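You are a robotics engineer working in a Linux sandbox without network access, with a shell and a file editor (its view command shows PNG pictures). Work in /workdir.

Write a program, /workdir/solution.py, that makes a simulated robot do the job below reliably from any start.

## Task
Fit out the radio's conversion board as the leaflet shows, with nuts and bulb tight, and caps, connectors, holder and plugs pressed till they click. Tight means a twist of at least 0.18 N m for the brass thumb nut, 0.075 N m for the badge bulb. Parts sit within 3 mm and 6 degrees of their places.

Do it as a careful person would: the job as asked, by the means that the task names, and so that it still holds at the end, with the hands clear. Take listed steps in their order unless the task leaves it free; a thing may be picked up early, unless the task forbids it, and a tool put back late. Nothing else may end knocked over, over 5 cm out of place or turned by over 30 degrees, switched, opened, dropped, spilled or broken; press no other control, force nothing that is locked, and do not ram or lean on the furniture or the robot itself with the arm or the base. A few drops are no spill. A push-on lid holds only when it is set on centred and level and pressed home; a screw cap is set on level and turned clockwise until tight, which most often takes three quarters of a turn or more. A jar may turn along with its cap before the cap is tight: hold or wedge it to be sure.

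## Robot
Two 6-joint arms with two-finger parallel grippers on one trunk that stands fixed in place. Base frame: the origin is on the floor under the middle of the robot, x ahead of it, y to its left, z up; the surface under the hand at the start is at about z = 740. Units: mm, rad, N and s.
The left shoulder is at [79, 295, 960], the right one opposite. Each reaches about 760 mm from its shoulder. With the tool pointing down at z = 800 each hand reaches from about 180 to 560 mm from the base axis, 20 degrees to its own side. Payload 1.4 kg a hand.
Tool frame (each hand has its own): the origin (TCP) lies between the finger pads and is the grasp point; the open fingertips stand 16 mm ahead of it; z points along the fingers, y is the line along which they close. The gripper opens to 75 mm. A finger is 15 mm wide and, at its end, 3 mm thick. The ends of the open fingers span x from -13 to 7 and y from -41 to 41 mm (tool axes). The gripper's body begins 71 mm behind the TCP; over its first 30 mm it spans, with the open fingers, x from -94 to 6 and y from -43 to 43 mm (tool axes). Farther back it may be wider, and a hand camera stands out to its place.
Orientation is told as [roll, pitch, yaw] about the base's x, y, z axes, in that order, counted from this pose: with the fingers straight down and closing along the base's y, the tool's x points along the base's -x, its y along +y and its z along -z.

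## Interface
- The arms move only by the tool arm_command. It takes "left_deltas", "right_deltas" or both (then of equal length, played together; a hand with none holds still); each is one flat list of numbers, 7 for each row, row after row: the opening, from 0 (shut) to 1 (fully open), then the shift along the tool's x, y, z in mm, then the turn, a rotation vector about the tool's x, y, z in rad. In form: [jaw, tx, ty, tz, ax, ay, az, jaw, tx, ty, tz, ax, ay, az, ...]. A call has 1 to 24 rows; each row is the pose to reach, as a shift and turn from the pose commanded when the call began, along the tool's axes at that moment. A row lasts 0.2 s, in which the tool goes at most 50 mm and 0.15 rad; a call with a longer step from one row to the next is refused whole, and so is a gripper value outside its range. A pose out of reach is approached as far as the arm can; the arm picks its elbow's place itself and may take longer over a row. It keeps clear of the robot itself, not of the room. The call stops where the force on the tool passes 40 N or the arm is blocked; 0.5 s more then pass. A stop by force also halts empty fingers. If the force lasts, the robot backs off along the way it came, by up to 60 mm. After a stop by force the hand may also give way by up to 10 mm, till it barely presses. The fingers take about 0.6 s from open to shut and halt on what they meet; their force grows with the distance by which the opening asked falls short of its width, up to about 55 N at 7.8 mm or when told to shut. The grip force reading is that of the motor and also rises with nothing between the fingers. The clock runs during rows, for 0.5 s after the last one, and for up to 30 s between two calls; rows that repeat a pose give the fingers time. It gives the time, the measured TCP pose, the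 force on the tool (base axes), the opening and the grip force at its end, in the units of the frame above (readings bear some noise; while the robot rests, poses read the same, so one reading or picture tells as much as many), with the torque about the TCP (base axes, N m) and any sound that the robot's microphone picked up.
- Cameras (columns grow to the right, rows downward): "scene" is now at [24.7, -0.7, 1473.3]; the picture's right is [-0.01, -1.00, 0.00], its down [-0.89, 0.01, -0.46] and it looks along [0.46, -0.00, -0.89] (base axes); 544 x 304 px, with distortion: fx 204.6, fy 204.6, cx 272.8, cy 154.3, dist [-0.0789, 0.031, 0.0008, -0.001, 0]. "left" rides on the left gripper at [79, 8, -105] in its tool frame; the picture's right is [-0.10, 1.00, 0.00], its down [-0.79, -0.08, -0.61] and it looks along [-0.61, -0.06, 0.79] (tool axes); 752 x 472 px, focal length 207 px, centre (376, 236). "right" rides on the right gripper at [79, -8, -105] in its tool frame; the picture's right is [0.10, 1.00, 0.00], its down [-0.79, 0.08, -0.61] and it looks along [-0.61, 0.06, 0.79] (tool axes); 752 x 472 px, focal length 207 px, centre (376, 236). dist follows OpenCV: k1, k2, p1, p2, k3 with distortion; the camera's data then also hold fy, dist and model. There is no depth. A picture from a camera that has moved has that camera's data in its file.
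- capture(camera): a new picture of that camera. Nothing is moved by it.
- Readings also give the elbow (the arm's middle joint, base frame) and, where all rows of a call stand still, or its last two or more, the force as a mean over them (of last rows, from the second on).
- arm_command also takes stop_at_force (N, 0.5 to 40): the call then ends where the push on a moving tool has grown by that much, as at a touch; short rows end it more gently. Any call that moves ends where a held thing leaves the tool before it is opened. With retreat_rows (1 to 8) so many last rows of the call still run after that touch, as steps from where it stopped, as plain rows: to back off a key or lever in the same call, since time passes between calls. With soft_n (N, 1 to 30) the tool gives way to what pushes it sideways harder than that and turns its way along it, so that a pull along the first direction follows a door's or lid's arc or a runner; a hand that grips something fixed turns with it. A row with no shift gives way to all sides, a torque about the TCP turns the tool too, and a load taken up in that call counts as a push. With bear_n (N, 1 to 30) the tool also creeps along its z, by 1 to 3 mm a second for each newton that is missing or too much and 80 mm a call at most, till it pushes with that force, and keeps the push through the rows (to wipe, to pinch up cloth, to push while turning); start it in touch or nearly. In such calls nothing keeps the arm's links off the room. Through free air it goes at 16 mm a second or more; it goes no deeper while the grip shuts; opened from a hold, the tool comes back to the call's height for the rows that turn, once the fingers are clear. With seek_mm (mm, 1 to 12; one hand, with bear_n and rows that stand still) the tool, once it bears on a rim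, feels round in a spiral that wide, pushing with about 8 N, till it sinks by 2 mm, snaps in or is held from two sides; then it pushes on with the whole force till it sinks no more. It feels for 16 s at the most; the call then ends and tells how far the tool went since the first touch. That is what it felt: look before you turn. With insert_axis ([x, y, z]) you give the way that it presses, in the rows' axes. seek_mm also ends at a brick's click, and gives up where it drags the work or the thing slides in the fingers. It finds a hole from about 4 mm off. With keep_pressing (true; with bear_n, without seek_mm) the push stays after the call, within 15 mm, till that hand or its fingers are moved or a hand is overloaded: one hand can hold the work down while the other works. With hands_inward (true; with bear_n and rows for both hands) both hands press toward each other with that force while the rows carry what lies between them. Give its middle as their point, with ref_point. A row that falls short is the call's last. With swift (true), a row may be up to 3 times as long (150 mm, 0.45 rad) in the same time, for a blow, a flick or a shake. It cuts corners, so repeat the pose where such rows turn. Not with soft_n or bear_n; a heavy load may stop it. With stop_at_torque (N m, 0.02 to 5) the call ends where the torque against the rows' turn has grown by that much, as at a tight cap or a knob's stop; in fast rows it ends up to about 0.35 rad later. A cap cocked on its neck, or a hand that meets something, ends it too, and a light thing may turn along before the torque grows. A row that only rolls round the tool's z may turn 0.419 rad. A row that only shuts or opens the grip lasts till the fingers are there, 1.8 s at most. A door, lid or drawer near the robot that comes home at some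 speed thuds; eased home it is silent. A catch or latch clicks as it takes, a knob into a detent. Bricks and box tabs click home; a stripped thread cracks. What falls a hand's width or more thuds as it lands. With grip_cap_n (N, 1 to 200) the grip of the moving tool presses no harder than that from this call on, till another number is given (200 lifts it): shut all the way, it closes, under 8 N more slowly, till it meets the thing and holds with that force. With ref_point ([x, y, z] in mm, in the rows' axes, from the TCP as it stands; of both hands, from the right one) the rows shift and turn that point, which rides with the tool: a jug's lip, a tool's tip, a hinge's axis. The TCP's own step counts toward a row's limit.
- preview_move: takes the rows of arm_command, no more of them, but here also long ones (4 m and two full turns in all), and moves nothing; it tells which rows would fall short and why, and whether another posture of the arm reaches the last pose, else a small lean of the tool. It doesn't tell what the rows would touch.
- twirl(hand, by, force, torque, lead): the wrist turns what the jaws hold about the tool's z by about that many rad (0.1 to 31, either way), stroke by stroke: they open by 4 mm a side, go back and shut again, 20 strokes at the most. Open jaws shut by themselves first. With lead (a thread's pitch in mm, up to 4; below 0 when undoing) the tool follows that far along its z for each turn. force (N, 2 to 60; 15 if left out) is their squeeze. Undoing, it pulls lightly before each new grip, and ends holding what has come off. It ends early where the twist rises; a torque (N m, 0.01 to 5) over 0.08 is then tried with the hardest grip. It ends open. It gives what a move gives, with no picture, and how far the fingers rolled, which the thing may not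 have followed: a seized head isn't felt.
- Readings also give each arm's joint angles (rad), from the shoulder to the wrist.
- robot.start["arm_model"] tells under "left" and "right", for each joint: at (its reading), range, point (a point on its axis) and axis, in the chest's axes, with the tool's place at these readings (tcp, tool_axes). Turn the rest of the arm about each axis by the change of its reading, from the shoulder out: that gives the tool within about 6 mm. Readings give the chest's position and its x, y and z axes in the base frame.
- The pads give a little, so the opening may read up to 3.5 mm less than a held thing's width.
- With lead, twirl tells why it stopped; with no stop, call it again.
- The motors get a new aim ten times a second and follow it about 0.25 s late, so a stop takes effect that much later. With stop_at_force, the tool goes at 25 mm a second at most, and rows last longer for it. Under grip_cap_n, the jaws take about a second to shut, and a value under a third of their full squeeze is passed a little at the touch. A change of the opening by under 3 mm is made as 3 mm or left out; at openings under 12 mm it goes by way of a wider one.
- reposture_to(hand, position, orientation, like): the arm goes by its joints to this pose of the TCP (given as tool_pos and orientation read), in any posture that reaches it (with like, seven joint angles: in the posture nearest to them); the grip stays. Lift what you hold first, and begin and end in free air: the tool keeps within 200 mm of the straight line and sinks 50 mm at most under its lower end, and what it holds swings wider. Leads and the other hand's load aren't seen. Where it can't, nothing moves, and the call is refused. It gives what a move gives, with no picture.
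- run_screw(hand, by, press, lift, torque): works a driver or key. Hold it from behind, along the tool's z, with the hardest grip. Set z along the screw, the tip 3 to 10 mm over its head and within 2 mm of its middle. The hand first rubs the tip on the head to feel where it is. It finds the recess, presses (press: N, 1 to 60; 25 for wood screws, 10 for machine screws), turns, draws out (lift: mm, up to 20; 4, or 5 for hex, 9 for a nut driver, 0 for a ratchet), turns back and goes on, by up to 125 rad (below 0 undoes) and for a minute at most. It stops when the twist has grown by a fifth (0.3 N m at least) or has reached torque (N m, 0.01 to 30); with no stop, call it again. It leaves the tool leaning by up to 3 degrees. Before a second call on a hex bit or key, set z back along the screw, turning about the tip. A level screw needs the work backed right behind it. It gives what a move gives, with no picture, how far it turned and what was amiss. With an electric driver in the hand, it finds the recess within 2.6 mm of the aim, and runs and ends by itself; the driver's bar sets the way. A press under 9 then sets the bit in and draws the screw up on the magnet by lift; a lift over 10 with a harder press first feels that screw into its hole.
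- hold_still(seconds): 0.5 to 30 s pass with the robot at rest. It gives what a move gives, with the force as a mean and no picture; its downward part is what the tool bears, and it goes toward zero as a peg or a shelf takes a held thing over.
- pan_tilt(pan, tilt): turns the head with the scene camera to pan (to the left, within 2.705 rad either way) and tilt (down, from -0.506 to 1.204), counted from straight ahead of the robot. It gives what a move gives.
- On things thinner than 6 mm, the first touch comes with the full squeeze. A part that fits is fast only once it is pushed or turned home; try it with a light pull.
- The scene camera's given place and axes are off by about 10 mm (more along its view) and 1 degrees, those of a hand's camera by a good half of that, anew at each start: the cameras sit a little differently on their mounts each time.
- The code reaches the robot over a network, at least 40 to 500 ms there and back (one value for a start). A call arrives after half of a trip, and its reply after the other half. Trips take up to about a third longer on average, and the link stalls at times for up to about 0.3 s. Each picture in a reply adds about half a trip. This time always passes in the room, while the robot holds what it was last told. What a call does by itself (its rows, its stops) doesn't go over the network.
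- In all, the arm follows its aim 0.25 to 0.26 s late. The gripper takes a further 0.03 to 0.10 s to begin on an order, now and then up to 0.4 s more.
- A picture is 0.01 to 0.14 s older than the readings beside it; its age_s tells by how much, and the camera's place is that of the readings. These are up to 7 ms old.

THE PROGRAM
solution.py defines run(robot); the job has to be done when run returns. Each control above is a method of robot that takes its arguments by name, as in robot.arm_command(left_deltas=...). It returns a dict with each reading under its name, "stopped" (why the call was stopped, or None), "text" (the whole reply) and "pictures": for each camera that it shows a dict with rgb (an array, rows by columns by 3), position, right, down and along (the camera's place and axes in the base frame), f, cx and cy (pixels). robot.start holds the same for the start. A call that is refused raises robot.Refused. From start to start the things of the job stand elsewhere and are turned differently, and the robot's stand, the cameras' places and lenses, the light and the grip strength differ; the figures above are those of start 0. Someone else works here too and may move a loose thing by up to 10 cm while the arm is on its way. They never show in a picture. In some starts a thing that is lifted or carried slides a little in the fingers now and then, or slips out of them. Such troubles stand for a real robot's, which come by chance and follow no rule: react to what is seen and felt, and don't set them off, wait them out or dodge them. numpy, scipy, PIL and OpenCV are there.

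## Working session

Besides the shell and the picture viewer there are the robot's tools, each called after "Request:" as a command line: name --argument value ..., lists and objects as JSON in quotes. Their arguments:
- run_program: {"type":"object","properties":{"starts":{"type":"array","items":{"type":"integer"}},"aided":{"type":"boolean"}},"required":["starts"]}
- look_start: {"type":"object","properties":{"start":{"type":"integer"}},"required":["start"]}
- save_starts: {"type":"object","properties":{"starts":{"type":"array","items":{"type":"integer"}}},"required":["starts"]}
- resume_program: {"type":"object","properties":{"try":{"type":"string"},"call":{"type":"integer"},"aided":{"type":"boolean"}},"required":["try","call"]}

Start 0 reads:
clock: 0.0
left_tool_pos: [321.3, 231.1, 970.2]
left_orientation: [0.005, -0.002, -0.003]
left_force: [-0.7, 0.8, 0.1]
left_moment: [0.01, 0.01, -0.02]
left_finger_gap: 74.9
left_grip_force: 0.1
left_joint angles: [0.227, 0.155, 0.0, 1.696, 1.29, 1.576, 0.222]
left_elbow: [119.1, 285.9, 1221.1]
right_tool_pos: [291.0, -415.3, 968.8]
right_orientation: [-0.007, 0.002, -0.005]
right_force: [0.6, -0.7, 0.1]
right_moment: [0.0, -0.01, -0.02]
right_finger_gap: 74.9
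right_grip_force: 0.2
right_joint angles: [-0.394, 0.098, 0.0, 1.766, 1.274, 1.578, -0.389]
right_elbow: [101.9, -317.9, 1223.0]
chest position: [0.1, -0.1, 959.9]
chest axes: [[1.0, 0.0, 0.0], [0.0, 1.0, 0.0], [0.0, 0.0, 1.0]]
head pan, tilt: [-0.009, 1.091]
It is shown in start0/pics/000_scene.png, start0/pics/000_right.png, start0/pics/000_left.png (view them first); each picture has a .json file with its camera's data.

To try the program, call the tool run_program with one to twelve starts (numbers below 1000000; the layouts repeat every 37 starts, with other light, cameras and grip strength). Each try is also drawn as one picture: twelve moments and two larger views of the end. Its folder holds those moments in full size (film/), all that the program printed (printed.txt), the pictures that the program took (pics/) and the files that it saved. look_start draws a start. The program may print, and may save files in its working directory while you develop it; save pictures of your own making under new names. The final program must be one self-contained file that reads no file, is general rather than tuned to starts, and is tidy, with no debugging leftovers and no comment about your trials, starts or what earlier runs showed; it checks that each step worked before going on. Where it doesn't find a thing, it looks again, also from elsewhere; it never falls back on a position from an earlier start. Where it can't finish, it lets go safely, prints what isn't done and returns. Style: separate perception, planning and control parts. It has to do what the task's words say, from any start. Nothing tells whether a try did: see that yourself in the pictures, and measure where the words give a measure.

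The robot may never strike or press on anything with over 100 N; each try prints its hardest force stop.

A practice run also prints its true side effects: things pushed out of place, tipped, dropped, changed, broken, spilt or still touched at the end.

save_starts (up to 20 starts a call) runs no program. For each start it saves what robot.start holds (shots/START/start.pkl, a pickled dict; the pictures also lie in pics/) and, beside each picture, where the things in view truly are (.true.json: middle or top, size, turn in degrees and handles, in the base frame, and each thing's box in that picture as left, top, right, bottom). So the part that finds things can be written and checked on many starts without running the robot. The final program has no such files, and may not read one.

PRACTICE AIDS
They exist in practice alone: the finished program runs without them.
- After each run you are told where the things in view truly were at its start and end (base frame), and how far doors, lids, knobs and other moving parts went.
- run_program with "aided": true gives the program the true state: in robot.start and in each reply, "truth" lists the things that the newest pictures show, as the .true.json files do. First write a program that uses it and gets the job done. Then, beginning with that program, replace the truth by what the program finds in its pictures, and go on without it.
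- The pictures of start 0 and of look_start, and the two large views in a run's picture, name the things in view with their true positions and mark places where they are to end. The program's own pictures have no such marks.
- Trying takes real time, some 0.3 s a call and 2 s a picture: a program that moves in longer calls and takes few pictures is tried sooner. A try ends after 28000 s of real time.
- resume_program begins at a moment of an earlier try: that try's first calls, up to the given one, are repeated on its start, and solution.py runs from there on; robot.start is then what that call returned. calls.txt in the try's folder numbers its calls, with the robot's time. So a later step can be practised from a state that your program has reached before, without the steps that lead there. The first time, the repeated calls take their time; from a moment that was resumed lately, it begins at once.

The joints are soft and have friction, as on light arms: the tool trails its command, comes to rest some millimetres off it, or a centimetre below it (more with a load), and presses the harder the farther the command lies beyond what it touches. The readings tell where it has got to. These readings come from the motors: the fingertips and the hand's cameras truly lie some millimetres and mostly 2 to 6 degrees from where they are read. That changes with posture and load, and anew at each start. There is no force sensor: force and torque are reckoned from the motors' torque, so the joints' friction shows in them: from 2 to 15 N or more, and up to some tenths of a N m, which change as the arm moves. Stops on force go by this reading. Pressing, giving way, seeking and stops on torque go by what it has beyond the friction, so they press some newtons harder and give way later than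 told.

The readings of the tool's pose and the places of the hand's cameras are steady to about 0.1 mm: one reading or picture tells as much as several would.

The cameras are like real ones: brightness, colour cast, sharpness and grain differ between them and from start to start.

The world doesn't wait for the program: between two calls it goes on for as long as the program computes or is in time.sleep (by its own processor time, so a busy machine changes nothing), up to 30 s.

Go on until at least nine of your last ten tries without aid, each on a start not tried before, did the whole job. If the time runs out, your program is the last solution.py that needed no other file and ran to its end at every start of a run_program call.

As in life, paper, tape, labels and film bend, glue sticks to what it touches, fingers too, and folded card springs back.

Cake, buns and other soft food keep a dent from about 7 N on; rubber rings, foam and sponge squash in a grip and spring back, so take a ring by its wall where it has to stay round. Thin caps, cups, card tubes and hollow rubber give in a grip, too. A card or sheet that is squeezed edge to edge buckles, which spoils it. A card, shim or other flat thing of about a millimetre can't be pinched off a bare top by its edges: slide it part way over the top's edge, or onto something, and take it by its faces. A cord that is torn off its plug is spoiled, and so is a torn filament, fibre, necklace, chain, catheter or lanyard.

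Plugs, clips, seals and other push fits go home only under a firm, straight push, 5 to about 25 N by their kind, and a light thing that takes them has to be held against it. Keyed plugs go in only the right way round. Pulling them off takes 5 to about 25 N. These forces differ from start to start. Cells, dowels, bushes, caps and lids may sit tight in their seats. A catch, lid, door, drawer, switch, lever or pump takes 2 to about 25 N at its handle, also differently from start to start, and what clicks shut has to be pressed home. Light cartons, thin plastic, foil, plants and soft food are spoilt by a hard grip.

```bash
cd /workdir; ls -laR . | head -50; cat start0/pics/*.json; nproc; free -g; python3 -V
```

```text
.:
total 16
drwxr-xr-x  4 agent agent 4096 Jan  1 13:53 .
drwxr-xr-x 22 root  root  4096 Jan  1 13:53 ..
drwxr-xr-x  2 agent agent 4096 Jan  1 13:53 pics
drwxr-xr-x  3 agent agent 4096 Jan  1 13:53 start0

./pics:
total 8
drwxr-xr-x 2 agent agent 4096 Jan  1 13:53 .
drwxr-xr-x 4 agent agent 4096 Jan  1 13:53 ..

./start0:
total 12
drwxr-xr-x 3 agent agent 4096 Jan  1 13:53 .
drwxr-xr-x 4 agent agent 4096 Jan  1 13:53 ..
drwxr-xr-x 2 agent agent 4096 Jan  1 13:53 pics

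./start0/pics:
total 1256
drwxr-xr-x 2 agent agent   4096 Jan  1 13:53 .
drwxr-xr-x 3 agent agent   4096 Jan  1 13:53 ..
-rw-r--r-- 1 agent agent    196 Jan  1  1970 000_left.json
-rw-r--r-- 1 agent agent 525939 Jan  1  1970 000_left.png
-rw-r--r-- 1 agent agent    196 Jan  1  1970 000_right.json
-rw-r--r-- 1 agent agent 480226 Jan  1  1970 000_right.png
-rw-r--r-- 1 agent agent    268 Jan  1  1970 000_scene.json
-rw-r--r-- 1 agent agent 250841 Jan  1  1970 000_scene.png
{"position": [242.5, 238.5, 1074.7], "right": [0.1007, 0.9949, 0.005], "down": [0.7855, -0.0826, 0.6132], "along": [0.6106, -0.0579, -0.7898], "f": 207.4, "cx": 376.0, "cy": 236.0, "age_s": 0.024}{"position": [210.8, -422.5, 1073.4], "right": [-0.093, 0.9956, -0.0081], "down": [0.7877, 0.0785, 0.611], "along": [0.6091, 0.0503, -0.7915], "f": 207.4, "cx": 376.0, "cy": 236.0, "age_s": 0.024}{"position": [24.7, -0.7, 1473.3], "right": [-0.0093, -1.0, 0.0], "down": [-0.887, 0.0082, -0.4616], "along": [0.4616, -0.0043, -0.8871], "f": 204.6, "cx": 272.8, "cy": 154.3, "fy": 204.6, "dist": [-0.0789, 0.031, 0.0008, -0.001, 0], "model": "radial", "age_s": 0.016}2
               total        used        free      shared  buff/cache   available
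Mem:               3           0           3           0           0           3
Swap:              0           0           0
Python 3.13.15
```

View /workdir/start0/pics/000_scene.png

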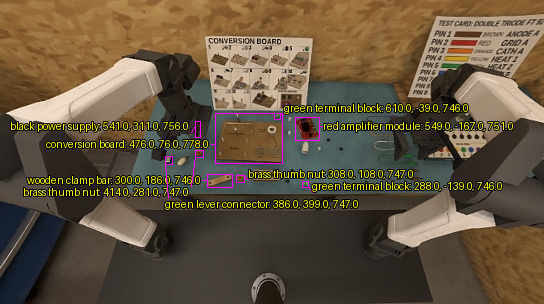

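View /workdir/start0/pics/000_right.png

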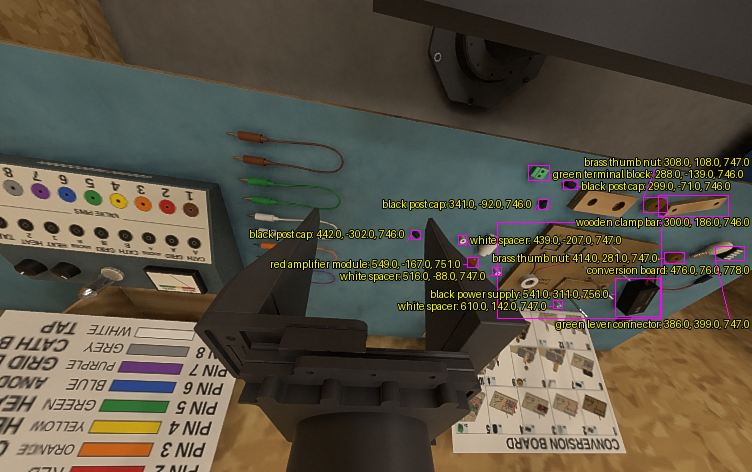

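View /workdir/start0/pics/000_left.png

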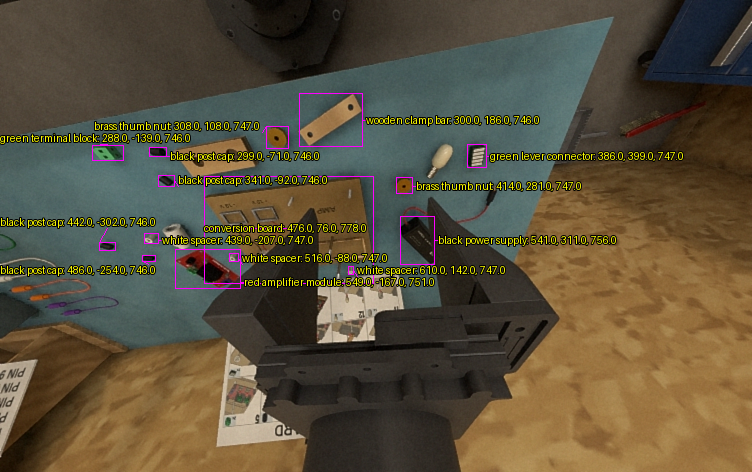

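Request:
save_starts --starts '[0,1,2,3,4,5,6,7,8,9,10,11,12,13,14,15,16,17,18,19]'

```text
shots/0: start.pkl, pics/000_scene.true.json, pics/000_right.true.json, pics/000_left.true.json
shots/1: start.pkl, pics/000_scene.true.json, pics/000_right.true.json, pics/000_left.true.json
shots/2: start.pkl, pics/000_scene.true.json, pics/000_right.true.json, pics/000_left.true.json
shots/3: start.pkl, pics/000_scene.true.json, pics/000_right.true.json, pics/000_left.true.json
shots/4: start.pkl, pics/000_scene.true.json, pics/000_right.true.json, pics/000_left.true.json
shots/5: start.pkl, pics/000_scene.true.json, pics/000_right.true.json, pics/000_left.true.json
shots/6: start.pkl, pics/000_scene.true.json, pics/000_right.true.json, pics/000_left.true.json
shots/7: start.pkl, pics/000_scene.true.json, pics/000_right.true.json, pics/000_left.true.json
shots/8: start.pkl, pics/000_scene.true.json, pics/000_right.true.json, pics/000_left.true.json
shots/9: start.pkl, pics/000_scene.true.json, pics/000_right.true.json, pics/000_left.true.json
shots/10: start.pkl, pics/000_scene.true.json, pics/000_right.true.json, pics/000_left.true.json
shots/11: start.pkl, pics/000_scene.true.json, pics/000_right.true.json, pics/000_left.true.json
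shots/12: start.pkl, pics/000_scene.true.json, pics/000_right.true.json, pics/000_left.true.json
shots/13: start.pkl, pics/000_scene.true.json, pics/000_right.true.json, pics/000_left.true.json
shots/14: start.pkl, pics/000_scene.true.json, pics/000_right.true.json, pics/000_left.true.json
shots/15: start.pkl, pics/000_scene.true.json, pics/000_right.true.json, pics/000_left.true.json
shots/16: start.pkl, pics/000_scene.true.json, pics/000_right.true.json, pics/000_left.true.json
shots/17: start.pkl, pics/000_scene.true.json, pics/000_right.true.json, pics/000_left.true.json
shots/18: start.pkl, pics/000_scene.true.json, pics/000_right.true.json, pics/000_left.true.json
shots/19: start.pkl, pics/000_scene.true.json, pics/000_right.true.json, pics/000_left.true.json
```

Request:
look_start --start 1

```text
clock: 0.0
left_tool_pos: [321.7, 88.9, 970.6]
left_orientation: [-0.005, 0.0, -0.005]
left_force: [0.4, 0.0, -0.8]
left_moment: [0.01, -0.03, 0.01]
left_finger_gap: 75.1
left_grip_force: 0.2
left_joint angles: [0.602, 0.384, 0.0, 1.403, 1.353, 1.566, 0.599]
left_elbow: [158.0, 233.0, 1205.1]
right_tool_pos: [253.2, -471.6, 969.4]
right_orientation: [-0.009, 0.0, -0.007]
right_force: [0.8, 0.7, 0.1]
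right_moment: [-0.02, 0.03, 0.03]
right_finger_gap: 75.1
right_grip_force: 0.2
right_joint angles: [-0.623, 0.075, 0.0, 1.791, 1.272, 1.578, -0.616]
right_elbow: [91.9, -323.0, 1223.1]
chest position: [0.0, -0.3, 960.0]
chest axes: [[1.0, -0.0002, 0.0], [0.0002, 1.0, 0.0], [0.0, 0.0, 1.0]]
head pan, tilt: [0.204, 0.923]
pictures: runs/002_start1/pics/000_scene.png, runs/002_start1/pics/000_right.png, runs/002_start1/pics/000_left.png
```

```bash
cd /workdir; ls -R shots/0 runs; cat shots/0/pics/000_scene.true.json; echo; cat shots/0/pics/000_left.true.json; echo; cat shots/0/pics/000_right.true.json; python3 -c "
import pickle
d=pickle.load(open('shots/0/start.pkl','rb'))
for k,v in d.items():
    if k=='pictures':
        for c,p in v.items(): print(c,{kk:(vv if kk!='rgb' else vv.shape) for kk,vv in p.items()})
    else: print(k,v)
"; pip list 2>/dev/null
```

```text
runs:
002_start1

runs/002_start1:
pics

runs/002_start1/pics:
000_left.json
000_left.png
000_right.json
000_right.png
000_scene.json
000_scene.png

shots/0:
pics
start.pkl

shots/0/pics:
000_left.json
000_left.png
000_left.true.json
000_right.json
000_right.png
000_right.true.json
000_scene.json
000_scene.png
000_scene.true.json
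{"time_s": 0.0, "things": [{"name": "conversion board", "centre": [476.0, 76.0, 778.0], "size": [260.0, 190.0, 75.0], "yaw": -93.0, "tilt": 0, "foot_top_z": [740.0, 815.0], "box": [215, 113, 282, 163]}, {"name": "red amplifier module", "centre": [549.0, -167.0, 751.0], "size": [110.0, 76.0, 23.0], "yaw": 16.0, "tilt": 0, "foot_top_z": [740.0, 763.0], "box": [295, 117, 319, 140]}, {"name": "white spacer", "centre": [516.0, -88.0, 747.0], "size": [12.0, 12.0, 14.0], "yaw": 147.0, "tilt": 0, "foot_top_z": [740.0, 754.0]}, {"name": "white spacer", "centre": [610.0, 142.0, 747.0], "size": [12.0, 12.0, 14.0], "yaw": 158.0, "tilt": 0, "foot_top_z": [740.0, 754.0]}, {"name": "white spacer", "centre": [439.0, -207.0, 747.0], "size": [12.0, 12.0, 14.0], "yaw": -79.0, "tilt": 0, "foot_top_z": [740.0, 754.0]}, {"name": "black power supply", "centre": [541.0, 311.0, 756.0], "size": [120.0, 43.0, 32.0], "yaw": 31.0, "tilt": 0, "foot_top_z": [740.0, 772.0], "box": [195, 121, 200, 137]}, {"name": "wooden clamp bar", "centre": [300.0, 186.0, 746.0], "size": [22.0, 90.0, 12.0], "yaw": -160.0, "tilt": 0, "foot_top_z": [740.0, 752.0], "box": [207, 174, 232, 187]}, {"name": "black post cap", "centre": [442.0, -302.0, 746.0], "size": [12.0, 12.0, 15.0], "yaw": -131.0, "tilt": 90, "foot_top_z": [740.0, 752.0]}, {"name": "black post cap", "centre": [299.0, -71.0, 746.0], "size": [12.0, 12.0, 15.0], "yaw": 76.0, "tilt": 90, "foot_top_z": [740.0, 752.0]}, {"name": "black post cap", "centre": [486.0, -254.0, 746.0], "size": [12.0, 12.0, 15.0], "yaw": -111.0, "tilt": 90, "foot_top_z": [740.0, 752.0]}, {"name": "black post cap", "centre": [341.0, -92.0, 746.0], "size": [12.0, 12.0, 15.0], "yaw": -155.0, "tilt": 90, "foot_top_z": [740.0, 752.0]}, {"name": "green terminal block", "centre": [288.0, -139.0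, 746.0], "size": [17.0, 13.0, 22.0], "yaw": 174.0, "tilt": 90, "foot_top_z": [740.0, 753.0], "box": [302, 181, 308, 187]}, {"name": "green terminal block", "centre": [610.0, -39.0, 746.0], "size": [17.0, 13.0, 22.0], "yaw": -128.0, "tilt": 90, "foot_top_z": [740.0, 753.0], "box": [274, 113, 280, 119]}, {"name": "brass thumb nut", "centre": [308.0, 108.0, 747.0], "size": [26.0, 26.0, 15.0], "yaw": 12.0, "tilt": 0, "foot_top_z": [740.0, 755.0], "box": [236, 175, 244, 182]}, {"name": "brass thumb nut", "centre": [414.0, 281.0, 747.0], "size": [26.0, 26.0, 15.0], "yaw": -105.0, "tilt": 0, "foot_top_z": [740.0, 755.0], "box": [195, 150, 203, 157]}, {"name": "green lever connector", "centre": [386.0, 399.0, 747.0], "size": [30.0, 20.0, 14.0], "yaw": 0.0, "tilt": 0, "foot_top_z": [740.0, 754.0], "box": [165, 156, 172, 164]}]}
{"time_s": 0.0, "things": [{"name": "conversion board", "centre": [476.0, 76.0, 778.0], "size": [260.0, 190.0, 75.0], "yaw": -93.0, "tilt": 0, "foot_top_z": [740.0, 815.0], "box": [204, 176, 373, 283]}, {"name": "red amplifier module", "centre": [549.0, -167.0, 751.0], "size": [110.0, 76.0, 23.0], "yaw": 16.0, "tilt": 0, "foot_top_z": [740.0, 763.0], "box": [175, 249, 240, 288]}, {"name": "white spacer", "centre": [516.0, -88.0, 747.0], "size": [12.0, 12.0, 14.0], "yaw": 147.0, "tilt": 0, "foot_top_z": [740.0, 754.0], "box": [229, 253, 238, 261]}, {"name": "white spacer", "centre": [610.0, 142.0, 747.0], "size": [12.0, 12.0, 14.0], "yaw": 158.0, "tilt": 0, "foot_top_z": [740.0, 754.0], "box": [348, 266, 353, 274]}, {"name": "white spacer", "centre": [439.0, -207.0, 747.0], "size": [12.0, 12.0, 14.0], "yaw": -79.0, "tilt": 0, "foot_top_z": [740.0, 754.0], "box": [144, 233, 158, 243]}, {"name": "black power supply", "centre": [541.0, 311.0, 756.0], "size":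 [120.0, 43.0, 32.0], "yaw": 31.0, "tilt": 0, "foot_top_z": [740.0, 772.0], "box": [400, 216, 434, 264]}, {"name": "wooden clamp bar", "centre": [300.0, 186.0, 746.0], "size": [22.0, 90.0, 12.0], "yaw": -160.0, "tilt": 0, "foot_top_z": [740.0, 752.0], "box": [299, 93, 362, 146]}, {"name": "black post cap", "centre": [442.0, -302.0, 746.0], "size": [12.0, 12.0, 15.0], "yaw": -131.0, "tilt": 90, "foot_top_z": [740.0, 752.0], "box": [99, 242, 115, 250]}, {"name": "black post cap", "centre": [299.0, -71.0, 746.0], "size": [12.0, 12.0, 15.0], "yaw": 76.0, "tilt": 90, "foot_top_z": [740.0, 752.0], "box": [149, 147, 166, 156]}, {"name": "black post cap", "centre": [486.0, -254.0, 746.0], "size": [12.0, 12.0, 15.0], "yaw": -111.0, "tilt": 90, "foot_top_z": [740.0, 752.0], "box": [142, 255, 155, 261]}, {"name": "black post cap", "centre": [341.0, -92.0, 746.0], "size": [12.0, 12.0, 15.0], "yaw": -155.0, "tilt": 90, "foot_top_z": [740.0, 752.0], "box": [158, 175, 174, 186]}, {"name": "green terminal block", "centre": [288.0, -139.0, 746.0], "size": [17.0, 13.0, 22.0], "yaw": 174.0, "tilt": 90, "foot_top_z": [740.0, 753.0], "box": [92, 145, 123, 160]}, {"name": "green terminal block", "centre": [610.0, -39.0, 746.0], "size": [17.0, 13.0, 22.0], "yaw": -128.0, "tilt": 90, "foot_top_z": [740.0, 753.0]}, {"name": "brass thumb nut", "centre": [308.0, 108.0, 747.0], "size": [26.0, 26.0, 15.0], "yaw": 12.0, "tilt": 0, "foot_top_z": [740.0, 755.0], "box": [266, 126, 288, 148]}, {"name": "brass thumb nut", "centre": [414.0, 281.0, 747.0], "size": [26.0, 26.0, 15.0], "yaw": -105.0, "tilt": 0, "foot_top_z": [740.0, 755.0], "box": [396, 177, 412, 193]}, {"name": "green lever connector", "centre": [386.0, 399.0, 747.0], "size": [30.0, 20.0, 14.0], "yaw": 0.0, "tilt": 0, "foot_top_z": [740.0, 754.0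], "box": [467, 144, 486, 167]}]}
{"time_s": 0.0, "things": [{"name": "conversion board", "centre": [476.0, 76.0, 778.0], "size": [260.0, 190.0, 75.0], "yaw": -93.0, "tilt": 0, "foot_top_z": [740.0, 815.0], "box": [497, 222, 661, 318]}, {"name": "red amplifier module", "centre": [549.0, -167.0, 751.0], "size": [110.0, 76.0, 23.0], "yaw": 16.0, "tilt": 0, "foot_top_z": [740.0, 763.0], "box": [467, 257, 478, 267]}, {"name": "white spacer", "centre": [516.0, -88.0, 747.0], "size": [12.0, 12.0, 14.0], "yaw": 147.0, "tilt": 0, "foot_top_z": [740.0, 754.0], "box": [492, 267, 501, 275]}, {"name": "white spacer", "centre": [610.0, 142.0, 747.0], "size": [12.0, 12.0, 14.0], "yaw": 158.0, "tilt": 0, "foot_top_z": [740.0, 754.0], "box": [553, 300, 562, 308]}, {"name": "white spacer", "centre": [439.0, -207.0, 747.0], "size": [12.0, 12.0, 14.0], "yaw": -79.0, "tilt": 0, "foot_top_z": [740.0, 754.0], "box": [458, 235, 466, 244]}, {"name": "black power supply", "centre": [541.0, 311.0, 756.0], "size": [120.0, 43.0, 32.0], "yaw": 31.0, "tilt": 0, "foot_top_z": [740.0, 772.0], "box": [615, 278, 660, 316]}, {"name": "wooden clamp bar", "centre": [300.0, 186.0, 746.0], "size": [22.0, 90.0, 12.0], "yaw": -160.0, "tilt": 0, "foot_top_z": [740.0, 752.0], "box": [658, 195, 728, 216]}, {"name": "black post cap", "centre": [442.0, -302.0, 746.0], "size": [12.0, 12.0, 15.0], "yaw": -131.0, "tilt": 90, "foot_top_z": [740.0, 752.0], "box": [411, 230, 420, 239]}, {"name": "black post cap", "centre": [299.0, -71.0, 746.0], "size": [12.0, 12.0, 15.0], "yaw": 76.0, "tilt": 90, "foot_top_z": [740.0, 752.0], "box": [563, 180, 577, 189]}, {"name": "black post cap", "centre": [486.0, -254.0, 746.0], "size": [12.0, 12.0, 15.0], "yaw": -111.0, "tilt": 90, "foot_top_z": [740.0, 752.0]}, {"name": "black post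 cap", "centre": [341.0, -92.0, 746.0], "size": [12.0, 12.0, 15.0], "yaw": -155.0, "tilt": 90, "foot_top_z": [740.0, 752.0], "box": [538, 199, 548, 209]}, {"name": "green terminal block", "centre": [288.0, -139.0, 746.0], "size": [17.0, 13.0, 22.0], "yaw": 174.0, "tilt": 90, "foot_top_z": [740.0, 753.0], "box": [528, 165, 549, 180]}, {"name": "green terminal block", "centre": [610.0, -39.0, 746.0], "size": [17.0, 13.0, 22.0], "yaw": -128.0, "tilt": 90, "foot_top_z": [740.0, 753.0]}, {"name": "brass thumb nut", "centre": [308.0, 108.0, 747.0], "size": [26.0, 26.0, 15.0], "yaw": 12.0, "tilt": 0, "foot_top_z": [740.0, 755.0], "box": [643, 197, 667, 212]}, {"name": "brass thumb nut", "centre": [414.0, 281.0, 747.0], "size": [26.0, 26.0, 15.0], "yaw": -105.0, "tilt": 0, "foot_top_z": [740.0, 755.0], "box": [664, 252, 684, 263]}, {"name": "green lever connector", "centre": [386.0, 399.0, 747.0], "size": [30.0, 20.0, 14.0], "yaw": 0.0, "tilt": 0, "foot_top_z": [740.0, 754.0], "box": [715, 246, 744, 260]}]}stopped None
text clock: 0.0
left_tool_pos: [321.3, 231.1, 970.2]
left_orientation: [0.005, -0.002, -0.003]
left_force: [-0.7, 0.8, 0.1]
left_moment: [0.01, 0.01, -0.02]
left_finger_gap: 74.9
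left_grip_force: 0.1
left_joint angles: [0.227, 0.155, 0.0, 1.696, 1.29, 1.576, 0.222]
left_elbow: [119.1, 285.9, 1221.1]
right_tool_pos: [291.0, -415.3, 968.8]
right_orientation: [-0.007, 0.002, -0.005]
right_force: [0.6, -0.7, 0.1]
right_moment: [0.0, -0.01, -0.02]
right_finger_gap: 74.9
right_grip_force: 0.2
right_joint angles: [-0.394, 0.098, 0.0, 1.766, 1.274, 1.578, -0.389]
right_elbow: [101.9, -317.9, 1223.0]
chest position: [0.1, -0.1, 959.9]
chest axes: [[1.0, 0.0, 0.0], [0.0, 1.0, 0.0], [0.0, 0.0, 1.0]]
head pan, tilt: [-0.009, 1.091]
clock 0.0
left_tool_pos [321.3, 231.1, 970.2]
left_orientation [0.005, -0.002, -0.003]
left_force [-0.7, 0.8, 0.1]
left_moment [0.01, 0.01, -0.02]
left_finger_gap 74.9
left_grip_force 0.1
left_joint angles [0.227, 0.155, 0.0, 1.696, 1.29, 1.576, 0.222]
left_elbow [119.1, 285.9, 1221.1]
right_tool_pos [291.0, -415.3, 968.8]
right_orientation [-0.007, 0.002, -0.005]
right_force [0.6, -0.7, 0.1]
right_moment [0.0, -0.01, -0.02]
right_finger_gap 74.9
right_grip_force 0.2
right_joint angles [-0.394, 0.098, 0.0, 1.766, 1.274, 1.578, -0.389]
right_elbow [101.9, -317.9, 1223.0]
chest position [0.1, -0.1, 959.9]
chest axes [[1.0, 0.0, 0.0], [0.0, 1.0, 0.0], [0.0, 0.0, 1.0]]
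head pan, tilt [-0.009, 1.091]
scene {'position': array([ 2.4700e+01, -7.0000e-01,  1.4733e+03]), 'right': array([-0.0093, -1.    ,  0.    ]), 'down': array([-0.887 ,  0.0082, -0.4616]), 'along': array([ 0.4616, -0.0043, -0.8871]), 'f': 204.6, 'cx': 272.8, 'cy': 154.3, 'fy': 204.6, 'dist': array([-0.0789,  0.031 ,  0.0008, -0.001 ,  0.    ]), 'model': 'radial', 'age_s': 0.016, 'rgb': (304, 544, 3)}
right {'position': array([ 210.8, -422.5, 1073.4]), 'right': array([-0.093 ,  0.9956, -0.0081]), 'down': array([0.7877, 0.0785, 0.611 ]), 'along': array([ 0.6091,  0.0503, -0.7915]), 'f': 207.4, 'cx': 376.0, 'cy': 236.0, 'age_s': 0.024, 'rgb': (472, 752, 3)}
left {'position': array([ 242.5,  238.5, 1074.7]), 'right': array([0.1007, 0.9949, 0.005 ]), 'down': array([ 0.7855, -0.0826,  0.6132]), 'along': array([ 0.6106, -0.0579, -0.7898]), 'f': 207.4, 'cx': 376.0, 'cy': 236.0, 'age_s': 0.024, 'rgb': (472, 752, 3)}
arm_model {'left': {'at': [0.22637, 0.15516, 0.0, 1.69611, 1.28962, 1.57656, 0.22253], 'range': [[-2.58309, 3.01942], [-1.53589, 2.05949], [0.0, 0.0], [0.03491, 3.05433], [-1.53589, 1.53589], [0.03491, 3.10669], [-2.05949, 2.05949]], 'point': [[60.0, 300.0, -40.9], [79.5, 295.5, 0.0], [79.5, 295.5, 0.0], [119.3, 286.3, 260.8], [364.9, 229.8, 250.6], [403.4, 220.9, 176.7], [365.0, 230.0, 141.3]], 'axis': [[0.0, 0.0, -1.0], [0.2244, 0.9745, 0.0], [0.0, 0.0, 0.0], [0.2244, 0.9745, 0.0], [0.2244, 0.9745, 0.0], [0.9745, -0.2244, 0.0006], [-0.0019, -0.0055, 1.0]], 'slides': [False, False, False, False, False, False, False], 'tcp': [321.2, 230.9, 10.3], 'tool_axes': [[-1.0, 0.0039, -0.0019], [0.0039, 1.0, 0.0055], [0.0019, 0.0055, -1.0]]}, 'right': {'at': [-0.39392, 0.09844, 0.0, 1.76662, 1.27461, 1.57795, -0.38868], 'range': [[-2.58309, 3.01942], [-1.53589, 2.05949], [0.0, 0.0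], [0.03491, 3.05433], [-1.53589, 1.53589], [0.03491, 3.10669], [-2.05949, 2.05949]], 'point': [[60.0, -300.0, -40.9], [78.5, -307.7, 0.0], [78.5, -307.7, 0.0], [102.4, -317.6, 262.7], [335.0, -414.3, 249.1], [371.6, -429.5, 175.2], [335.1, -414.6, 139.8]], 'axis': [[0.0, 0.0, 1.0], [0.3839, 0.9234, 0.0], [0.0, 0.0, 0.0], [0.3839, 0.9234, 0.0], [0.3839, 0.9234, 0.0], [-0.9234, 0.3839, -0.002], [-0.0009, -0.0074, -1.0]], 'slides': [False, False, False, False, False, False, False], 'tcp': [291.0, -415.4, 8.8], 'tool_axes': [[-1.0, 0.0054, 0.0009], [0.0054, 1.0, -0.0074], [-0.0009, -0.0074, -1.0]]}}
```

View /workdir/runs/002_start1/pics/000_scene.png

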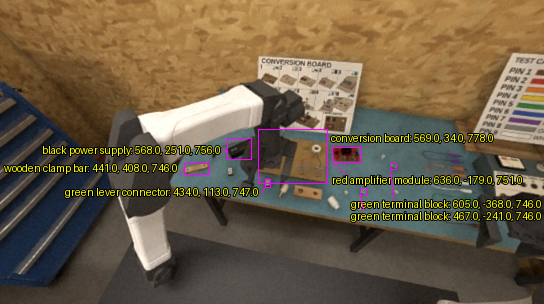

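View /workdir/runs/002_start1/pics/000_left.png

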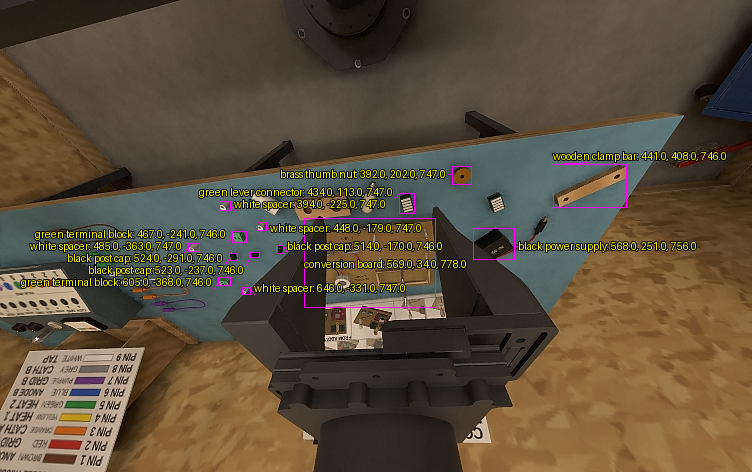

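```bash
cd /workdir; mkdir -p v; python3 -c "
import cv2,numpy,scipy
print(cv2.__version__,numpy.__version__,scipy.__version__)
a=cv2.imread('shots/0/pics/000_scene.png'); cv2.imwrite('v/a.png',cv2.resize(a[20:220,130:430],None,fx=5,fy=5,interpolation=cv2.INTER_CUBIC))
a=cv2.imread('shots/0/pics/000_left.png'); cv2.imwrite('v/b.png',cv2.resize(a[70:320,70:540],None,fx=3.2,fy=3.2,interpolation=cv2.INTER_CUBIC))
"; python3 -c "import importlib.metadata as m; print([ (d.metadata['Name'],d.version) for d in m.distributions()])"; which gcc g++ cc clang
```

```text
4.12.0 2.3.5 1.16.1
[('opencv-python-headless', '4.12.0.88'), ('PyOpenGL', '3.1.10'), ('scipy', '1.16.1'), ('pillow', '12.3.0'), ('fsspec', '2024.12.0'), ('numpy', '2.3.5'), ('absl-py', '2.2.2'), ('glfw', '2.10.0'), ('mujoco', '3.10.0'), ('etils', '1.12.0'), ('typing_extensions', '4.15.0'), ('importlib_resources', '6.4.4'), ('zipp', '3.21.0')]which: no gcc in (/usr/local/sbin:/usr/local/bin:/usr/sbin:/usr/bin:/sbin:/bin)
which: no g++ in (/usr/local/sbin:/usr/local/bin:/usr/sbin:/usr/bin:/sbin:/bin)
which: no cc in (/usr/local/sbin:/usr/local/bin:/usr/sbin:/usr/bin:/sbin:/bin)
which: no clang in (/usr/local/sbin:/usr/local/bin:/usr/sbin:/usr/bin:/sbin:/bin)
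```

View /workdir/v/a.png

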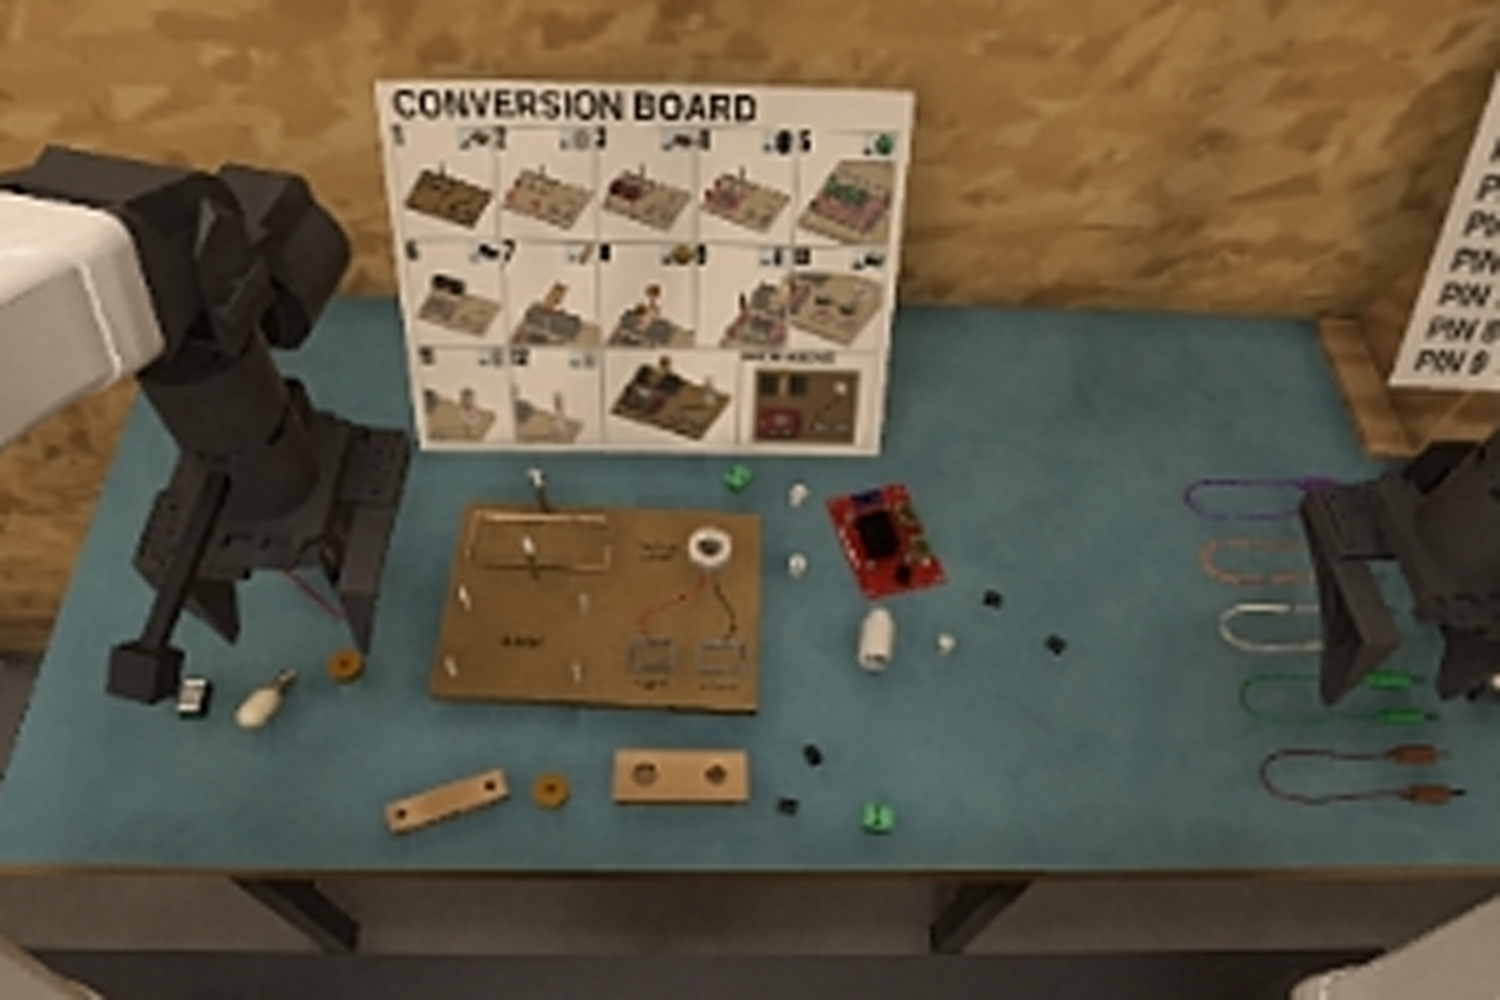

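View /workdir/v/b.png

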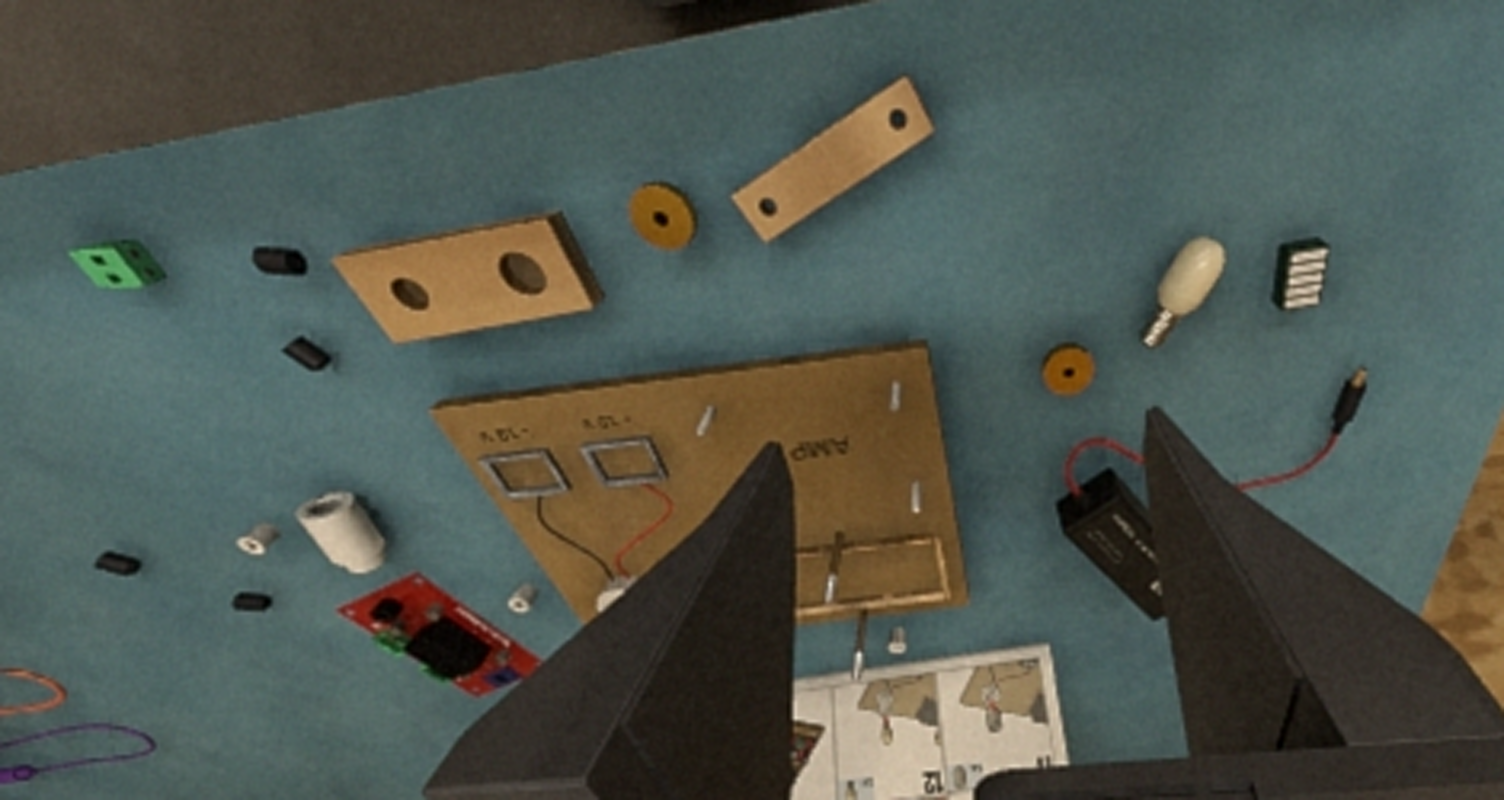

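```bash
cd /workdir; cat > solution.py <<'EOF'
import numpy as np, os, sys, time
from scipy.spatial.transform import Rotation as Rot
R0=np.diag([-1.,1,-1])
def ori2R(o): return Rot.from_euler('xyz',o).as_matrix()@R0
def run(robot):
    print(os.getcwd(), os.listdir('.'), sys.version, os.cpu_count())
    print([a for a in dir(robot) if not a.startswith('_')])
    s=robot.start
    if 'truth' in s: print(s['truth'])
    for pos,o in [([500,150,1000],[0,-0.9,0]),([540,150,940],[0,-1.0,0]),([540,30,940],[0,-1.0,0]),([540,-60,940],[0,-1.0,0])]:
        try:
            r=robot.reposture_to(hand='left',position=pos,orientation=o)
            print(r['text'])
            r=robot.capture(camera='left')
            print(r['text'], r.keys())
        except robot.Refused as e: print('refused',e)
EOF
python3 -c "
import numpy as np,cv2,json
c=json.load(open('shots/0/pics/000_scene.json'))
K=np.array([[c['f'],0,c['cx']],[0,c['fy'],c['cy']],[0,0,1]])
for px in [(130+420/5,20+450/5),(130+880/5,20+452/5),(130+378/5,20+82/5),(130+913/5,20+92/5)]:
    u=cv2.undistortPoints(np.array([[px]],float),K,np.array(c['dist']))[0,0]
    d=np.array(c['right'])*u[0]+np.array(c['down'])*u[1]+np.array(c['along'])
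    p=np.array(c['position'])
    for z in (740,900,1000): print(px,p+d*(z-p[2])/d[2])
"
```

```text
(214.0, 110.0) [638.7732551  264.17777183 740.        ]
(214.0, 110.0) [504.78754555 206.38363097 900.        ]
(214.0, 110.0) [ 421.04647708  170.26229294 1000.        ]
(306.0, 110.4) [ 631.58188649 -158.49791186  740.        ]
(306.0, 110.4) [ 499.16527413 -124.06771154  900.        ]
(306.0, 110.4) [ 416.40489141 -102.54883633 1000.        ]
(205.6, 36.4) [1212.49014635  393.24125026  740.        ]
(205.6, 36.4) [953.32415233 307.28652499 900.        ]
(205.6, 36.4) [ 791.34540606  253.56482169 1000.        ]
(312.6, 38.4) [1182.6480108  -248.99584531  740.        ]
(312.6, 38.4) [ 929.99332414 -194.81974378  900.        ]
(312.6, 38.4) [ 772.08414498 -160.95968033 1000.        ]
```

Request:
run_program --starts '[0]' --aided true

```text
start 0: the program ran to its end; ended at 6 s after 8 calls; force stops 0; side effects: none; picture: runs/003_start0/film.png
truly, at the start (base frame, mm): conversion board middle [476.0, 76.0, 778.0], turned -93.0 degrees; red amplifier module middle [549.0, -167.0, 751.0], turned 16.0 degrees; white spacer middle [516.0, -88.0, 747.0], turned 147.0 degrees; white spacer middle [610.0, 142.0, 747.0], turned 158.0 degrees; white spacer middle [439.0, -207.0, 747.0], turned -79.0 degrees; black power supply middle [541.0, 311.0, 756.0], turned 31.0 degrees; wooden clamp bar middle [300.0, 186.0, 746.0], turned -160.0 degrees; black post cap middle [442.0, -302.0, 746.0], turned -131.0 degrees; black post cap middle [299.0, -71.0, 746.0], turned 76.0 degrees; black post cap middle [486.0, -254.0, 746.0], turned -111.0 degrees; black post cap middle [341.0, -92.0, 746.0], turned -155.0 degrees; green terminal block middle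 [288.0, -139.0, 746.0], turned 174.0 degrees; green terminal block middle [610.0, -39.0, 746.0], turned -128.0 degrees; brass thumb nut middle [308.0, 108.0, 747.0], turned 12.0 degrees; brass thumb nut middle [414.0, 281.0, 747.0], turned -105.0 degrees; green lever connector middle [386.0, 399.0, 747.0], turned 0.0 degrees
truly, at the end (base frame, mm): conversion board middle [476.0, 76.0, 778.0], turned -93.0 degrees; red amplifier module middle [549.0, -167.0, 751.0], turned 16.0 degrees; white spacer middle [516.0, -88.0, 747.0], turned 147.0 degrees; white spacer middle [610.0, 142.0, 747.0], turned 158.0 degrees; white spacer middle [439.0, -207.0, 747.0], turned -79.0 degrees; black power supply middle [541.0, 311.0, 756.0], turned 31.0 degrees; wooden clamp bar middle [300.0, 186.0, 746.0], turned -160.0 degrees; black post cap middle [442.0, -302.0, 746.0], turned -131.0 degrees; black post cap middle [299.0, -71.0, 746.0], turned 76.0 degrees; black post cap middle [341.0, -92.0, 746.0], turned -155.0 degrees; green terminal block middle [288.0, -139.0, 746.0], turned 174.0 degrees; brass thumb nut middle [308.0, 108.0, 747.0], turned 12.0 degrees; brass thumb nut middle [414.0, 281.0, 747.0], turned -105.0 degrees; green lever connector middle [386.0, 399.0, 747.0], turned 0.0 degrees; green lever connector middle [653.0, 399.0, 747.0], turned 119.0 degrees; badge lamp holder middle [443.0, -150.0, 753.0], turned -11.0 degrees
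.0, 0.0, 1.0]]
head pan, tilt: [-0.009, 1.091]
taken dict_keys(['stopped', 'text', 'taken', 'truth', 'pictures'])
clock: 2.5
left_tool_pos: [540.2, 149.6, 941.6]
left_orientation: [-0.012, -1.002, 0.012]
left_force: [-1.0, -1.0, 1.7]
left_moment: [0.0, 0.08, 0.04]
left_finger_gap: 74.9
left_grip_force: 0.0
left_joint angles: [0.391, 0.312, 0.0, 1.909, -0.047, 1.895, 0.225]
left_elbow: [154.1, 261.0, 1210.9]
right_tool_pos: [290.9, -415.4, 968.8]
right_orientation: [-0.007, 0.002, -0.005]
right_force: [0.3, -0.1, -0.5]
right_moment: [-0.02, 0.01, -0.01]
right_finger_gap: 74.9
right_grip_force: 0.0
right_joint angles: [-0.394, 0.098, 0.0, 1.766, 1.274, 1.578, -0.389]
right_elbow: [101.9, -317.9, 1223.0]
chest position: [0.1, -0.1, 959.9]
chest axes: [[1.0, 0.0, 0.0], [0.0, 1.0, 0.0], [0.0, 0.0, 1.0]]
head pan, tilt: [-0.009, 1.091]
taken dict_keys(['stopped', 'text', 'taken', 'truth', 'pictures'])
clock: 3.9
left_tool_pos: [540.1, 29.8, 941.0]
left_orientation: [-0.01, -1.003, 0.002]
left_force: [-4.2, 4.0, 0.4]
left_moment: [-0.05, -0.03, -0.07]
left_finger_gap: 74.9
left_grip_force: 0.0
left_joint angles: [0.637, 0.529, 0.0, 1.585, 0.124, 2.087, 0.377]
left_elbow: [182.8, 209.0, 1188.0]
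right_tool_pos: [290.8, -415.6, 968.8]
right_orientation: [-0.007, 0.002, -0.007]
right_force: [0.5, 0.1, -0.5]
right_moment: [-0.03, 0.02, -0.02]
right_finger_gap: 74.9
right_grip_force: 0.0
right_joint angles: [-0.394, 0.098, 0.0, 1.766, 1.274, 1.578, -0.389]
right_elbow: [101.9, -317.9, 1223.0]
chest position: [0.1, -0.1, 959.9]
chest axes: [[1.0, 0.0, 0.0], [0.0, 1.0, 0.0], [0.0, 0.0, 1.0]]
head pan, tilt: [-0.009, 1.091]
taken dict_keys(['stopped', 'text', 'taken', 'truth', 'pictures'])
clock: 5.4
left_tool_pos: [540.2, -60.6, 941.7]
left_orientation: [-0.012, -1.002, 0.002]
left_force: [-2.6, 2.1, -0.7]
left_moment: [-0.07, 0.01, -0.07]
left_finger_gap: 74.9
left_grip_force: 0.2
left_joint angles: [0.778, 0.777, 0.0, 1.155, 0.363, 2.194, 0.487]
left_elbow: [206.0, 156.0, 1147.9]
right_tool_pos: [290.9, -415.5, 968.8]
right_orientation: [-0.007, 0.002, -0.005]
right_force: [0.4, -0.1, -0.2]
right_moment: [-0.02, 0.03, -0.05]
right_finger_gap: 74.9
right_grip_force: 0.1
right_joint angles: [-0.394, 0.098, 0.0, 1.766, 1.274, 1.578, -0.389]
right_elbow: [101.9, -317.9, 1223.0]
chest position: [0.1, -0.1, 959.9]
chest axes: [[1.0, 0.0, 0.0], [0.0, 1.0, 0.0], [0.0, 0.0, 1.0]]
head pan, tilt: [-0.009, 1.091]
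taken dict_keys(['stopped', 'text', 'taken', 'truth', 'pictures'])
```

```bash
cd /workdir; ls -R runs/003_start0; head -c 1500 runs/003_start0/printed.txt; cat runs/003_start0/calls.txt; grep -n "orientation\|refused" runs/003_start0/printed.txt | cut -c1-200
```

```text
runs/003_start0:
calls.txt
film
film.png
pics
printed.txt
solution.py

runs/003_start0/film:
00_0s.png
01_0s.png
02_0s.png
03_5s.png
04_5s.png
05_5s.png
06_5s.png
07_5s.png
08_5s.png
09_6s.png
10_6s.png
11_6s.png

runs/003_start0/pics:
000_left.json
000_left.png
000_right.json
000_right.png
000_scene.json
000_scene.png
002_left.json
002_left.png
004_left.json
004_left.png
006_left.json
006_left.png
009_left.json
009_left.png
/workdir/runs/003_start0 ['.link', 'solution.py', 'printed.txt', 'pics'] 3.13.15 (main, Aug  5 2026, 12:25:43) [GCC 15.3.0] 2
['Refused', 'start']
[{'name': 'conversion board', 'centre': [476.0, 76.0, 778.0], 'size': [260.0, 190.0, 75.0], 'yaw': -93.0, 'tilt': 0, 'foot_top_z': [740.0, 815.0]}, {'name': 'red amplifier module', 'centre': [549.0, -167.0, 751.0], 'size': [110.0, 76.0, 23.0], 'yaw': 16.0, 'tilt': 0, 'foot_top_z': [740.0, 763.0]}, {'name': 'white spacer', 'centre': [516.0, -88.0, 747.0], 'size': [12.0, 12.0, 14.0], 'yaw': 147.0, 'tilt': 0, 'foot_top_z': [740.0, 754.0]}, {'name': 'white spacer', 'centre': [610.0, 142.0, 747.0], 'size': [12.0, 12.0, 14.0], 'yaw': 158.0, 'tilt': 0, 'foot_top_z': [740.0, 754.0]}, {'name': 'white spacer', 'centre': [439.0, -207.0, 747.0], 'size': [12.0, 12.0, 14.0], 'yaw': -79.0, 'tilt': 0, 'foot_top_z': [740.0, 754.0]}, {'name': 'black power supply', 'centre': [541.0, 311.0, 756.0], 'size': [120.0, 43.0, 32.0], 'yaw': 31.0, 'tilt': 0, 'foot_top_z': [740.0, 772.0]}, {'name': 'wooden clamp bar', 'centre': [300.0, 186.0, 746.0], 'size': [22.0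, 90.0, 12.0], 'yaw': -160.0, 'tilt': 0, 'foot_top_z': [740.0, 752.0]}, {'name': 'black post cap', 'centre': [442.0, -302.0, 746.0], 'size': [12.0, 12.0, 15.0], 'yaw': -131.0, 'tilt': 90, 'foot_top_z': [740.0, 752.0]}, {'name': 'black post cap', 'centre': [299.0, -71.0, 746.0], 'size': [12.0, 12.0, 15.0], 'yaw': 76.0, 'tilt': 90, 'foot_top_z': [740.0, 752.0]}, {'name': 'black post cap', 'centre': [4861 1.2 s reposture_to
2 1.4 s capture
3 2.5 s reposture_to
4 2.7 s capture
5 3.9 s reposture_to
6 4.1 s capture
7 5.4 s reposture_to
8 5.5 s capture
6:left_orientation: [0.0, -0.901, -0.004]
14:right_orientation: [-0.007, 0.002, -0.005]
27:left_orientation: [-0.012, -1.002, 0.012]
35:right_orientation: [-0.007, 0.002, -0.005]
48:left_orientation: [-0.01, -1.003, 0.002]
56:right_orientation: [-0.007, 0.002, -0.007]
69:left_orientation: [-0.012, -1.002, 0.002]
77:right_orientation: [-0.007, 0.002, -0.005]
```

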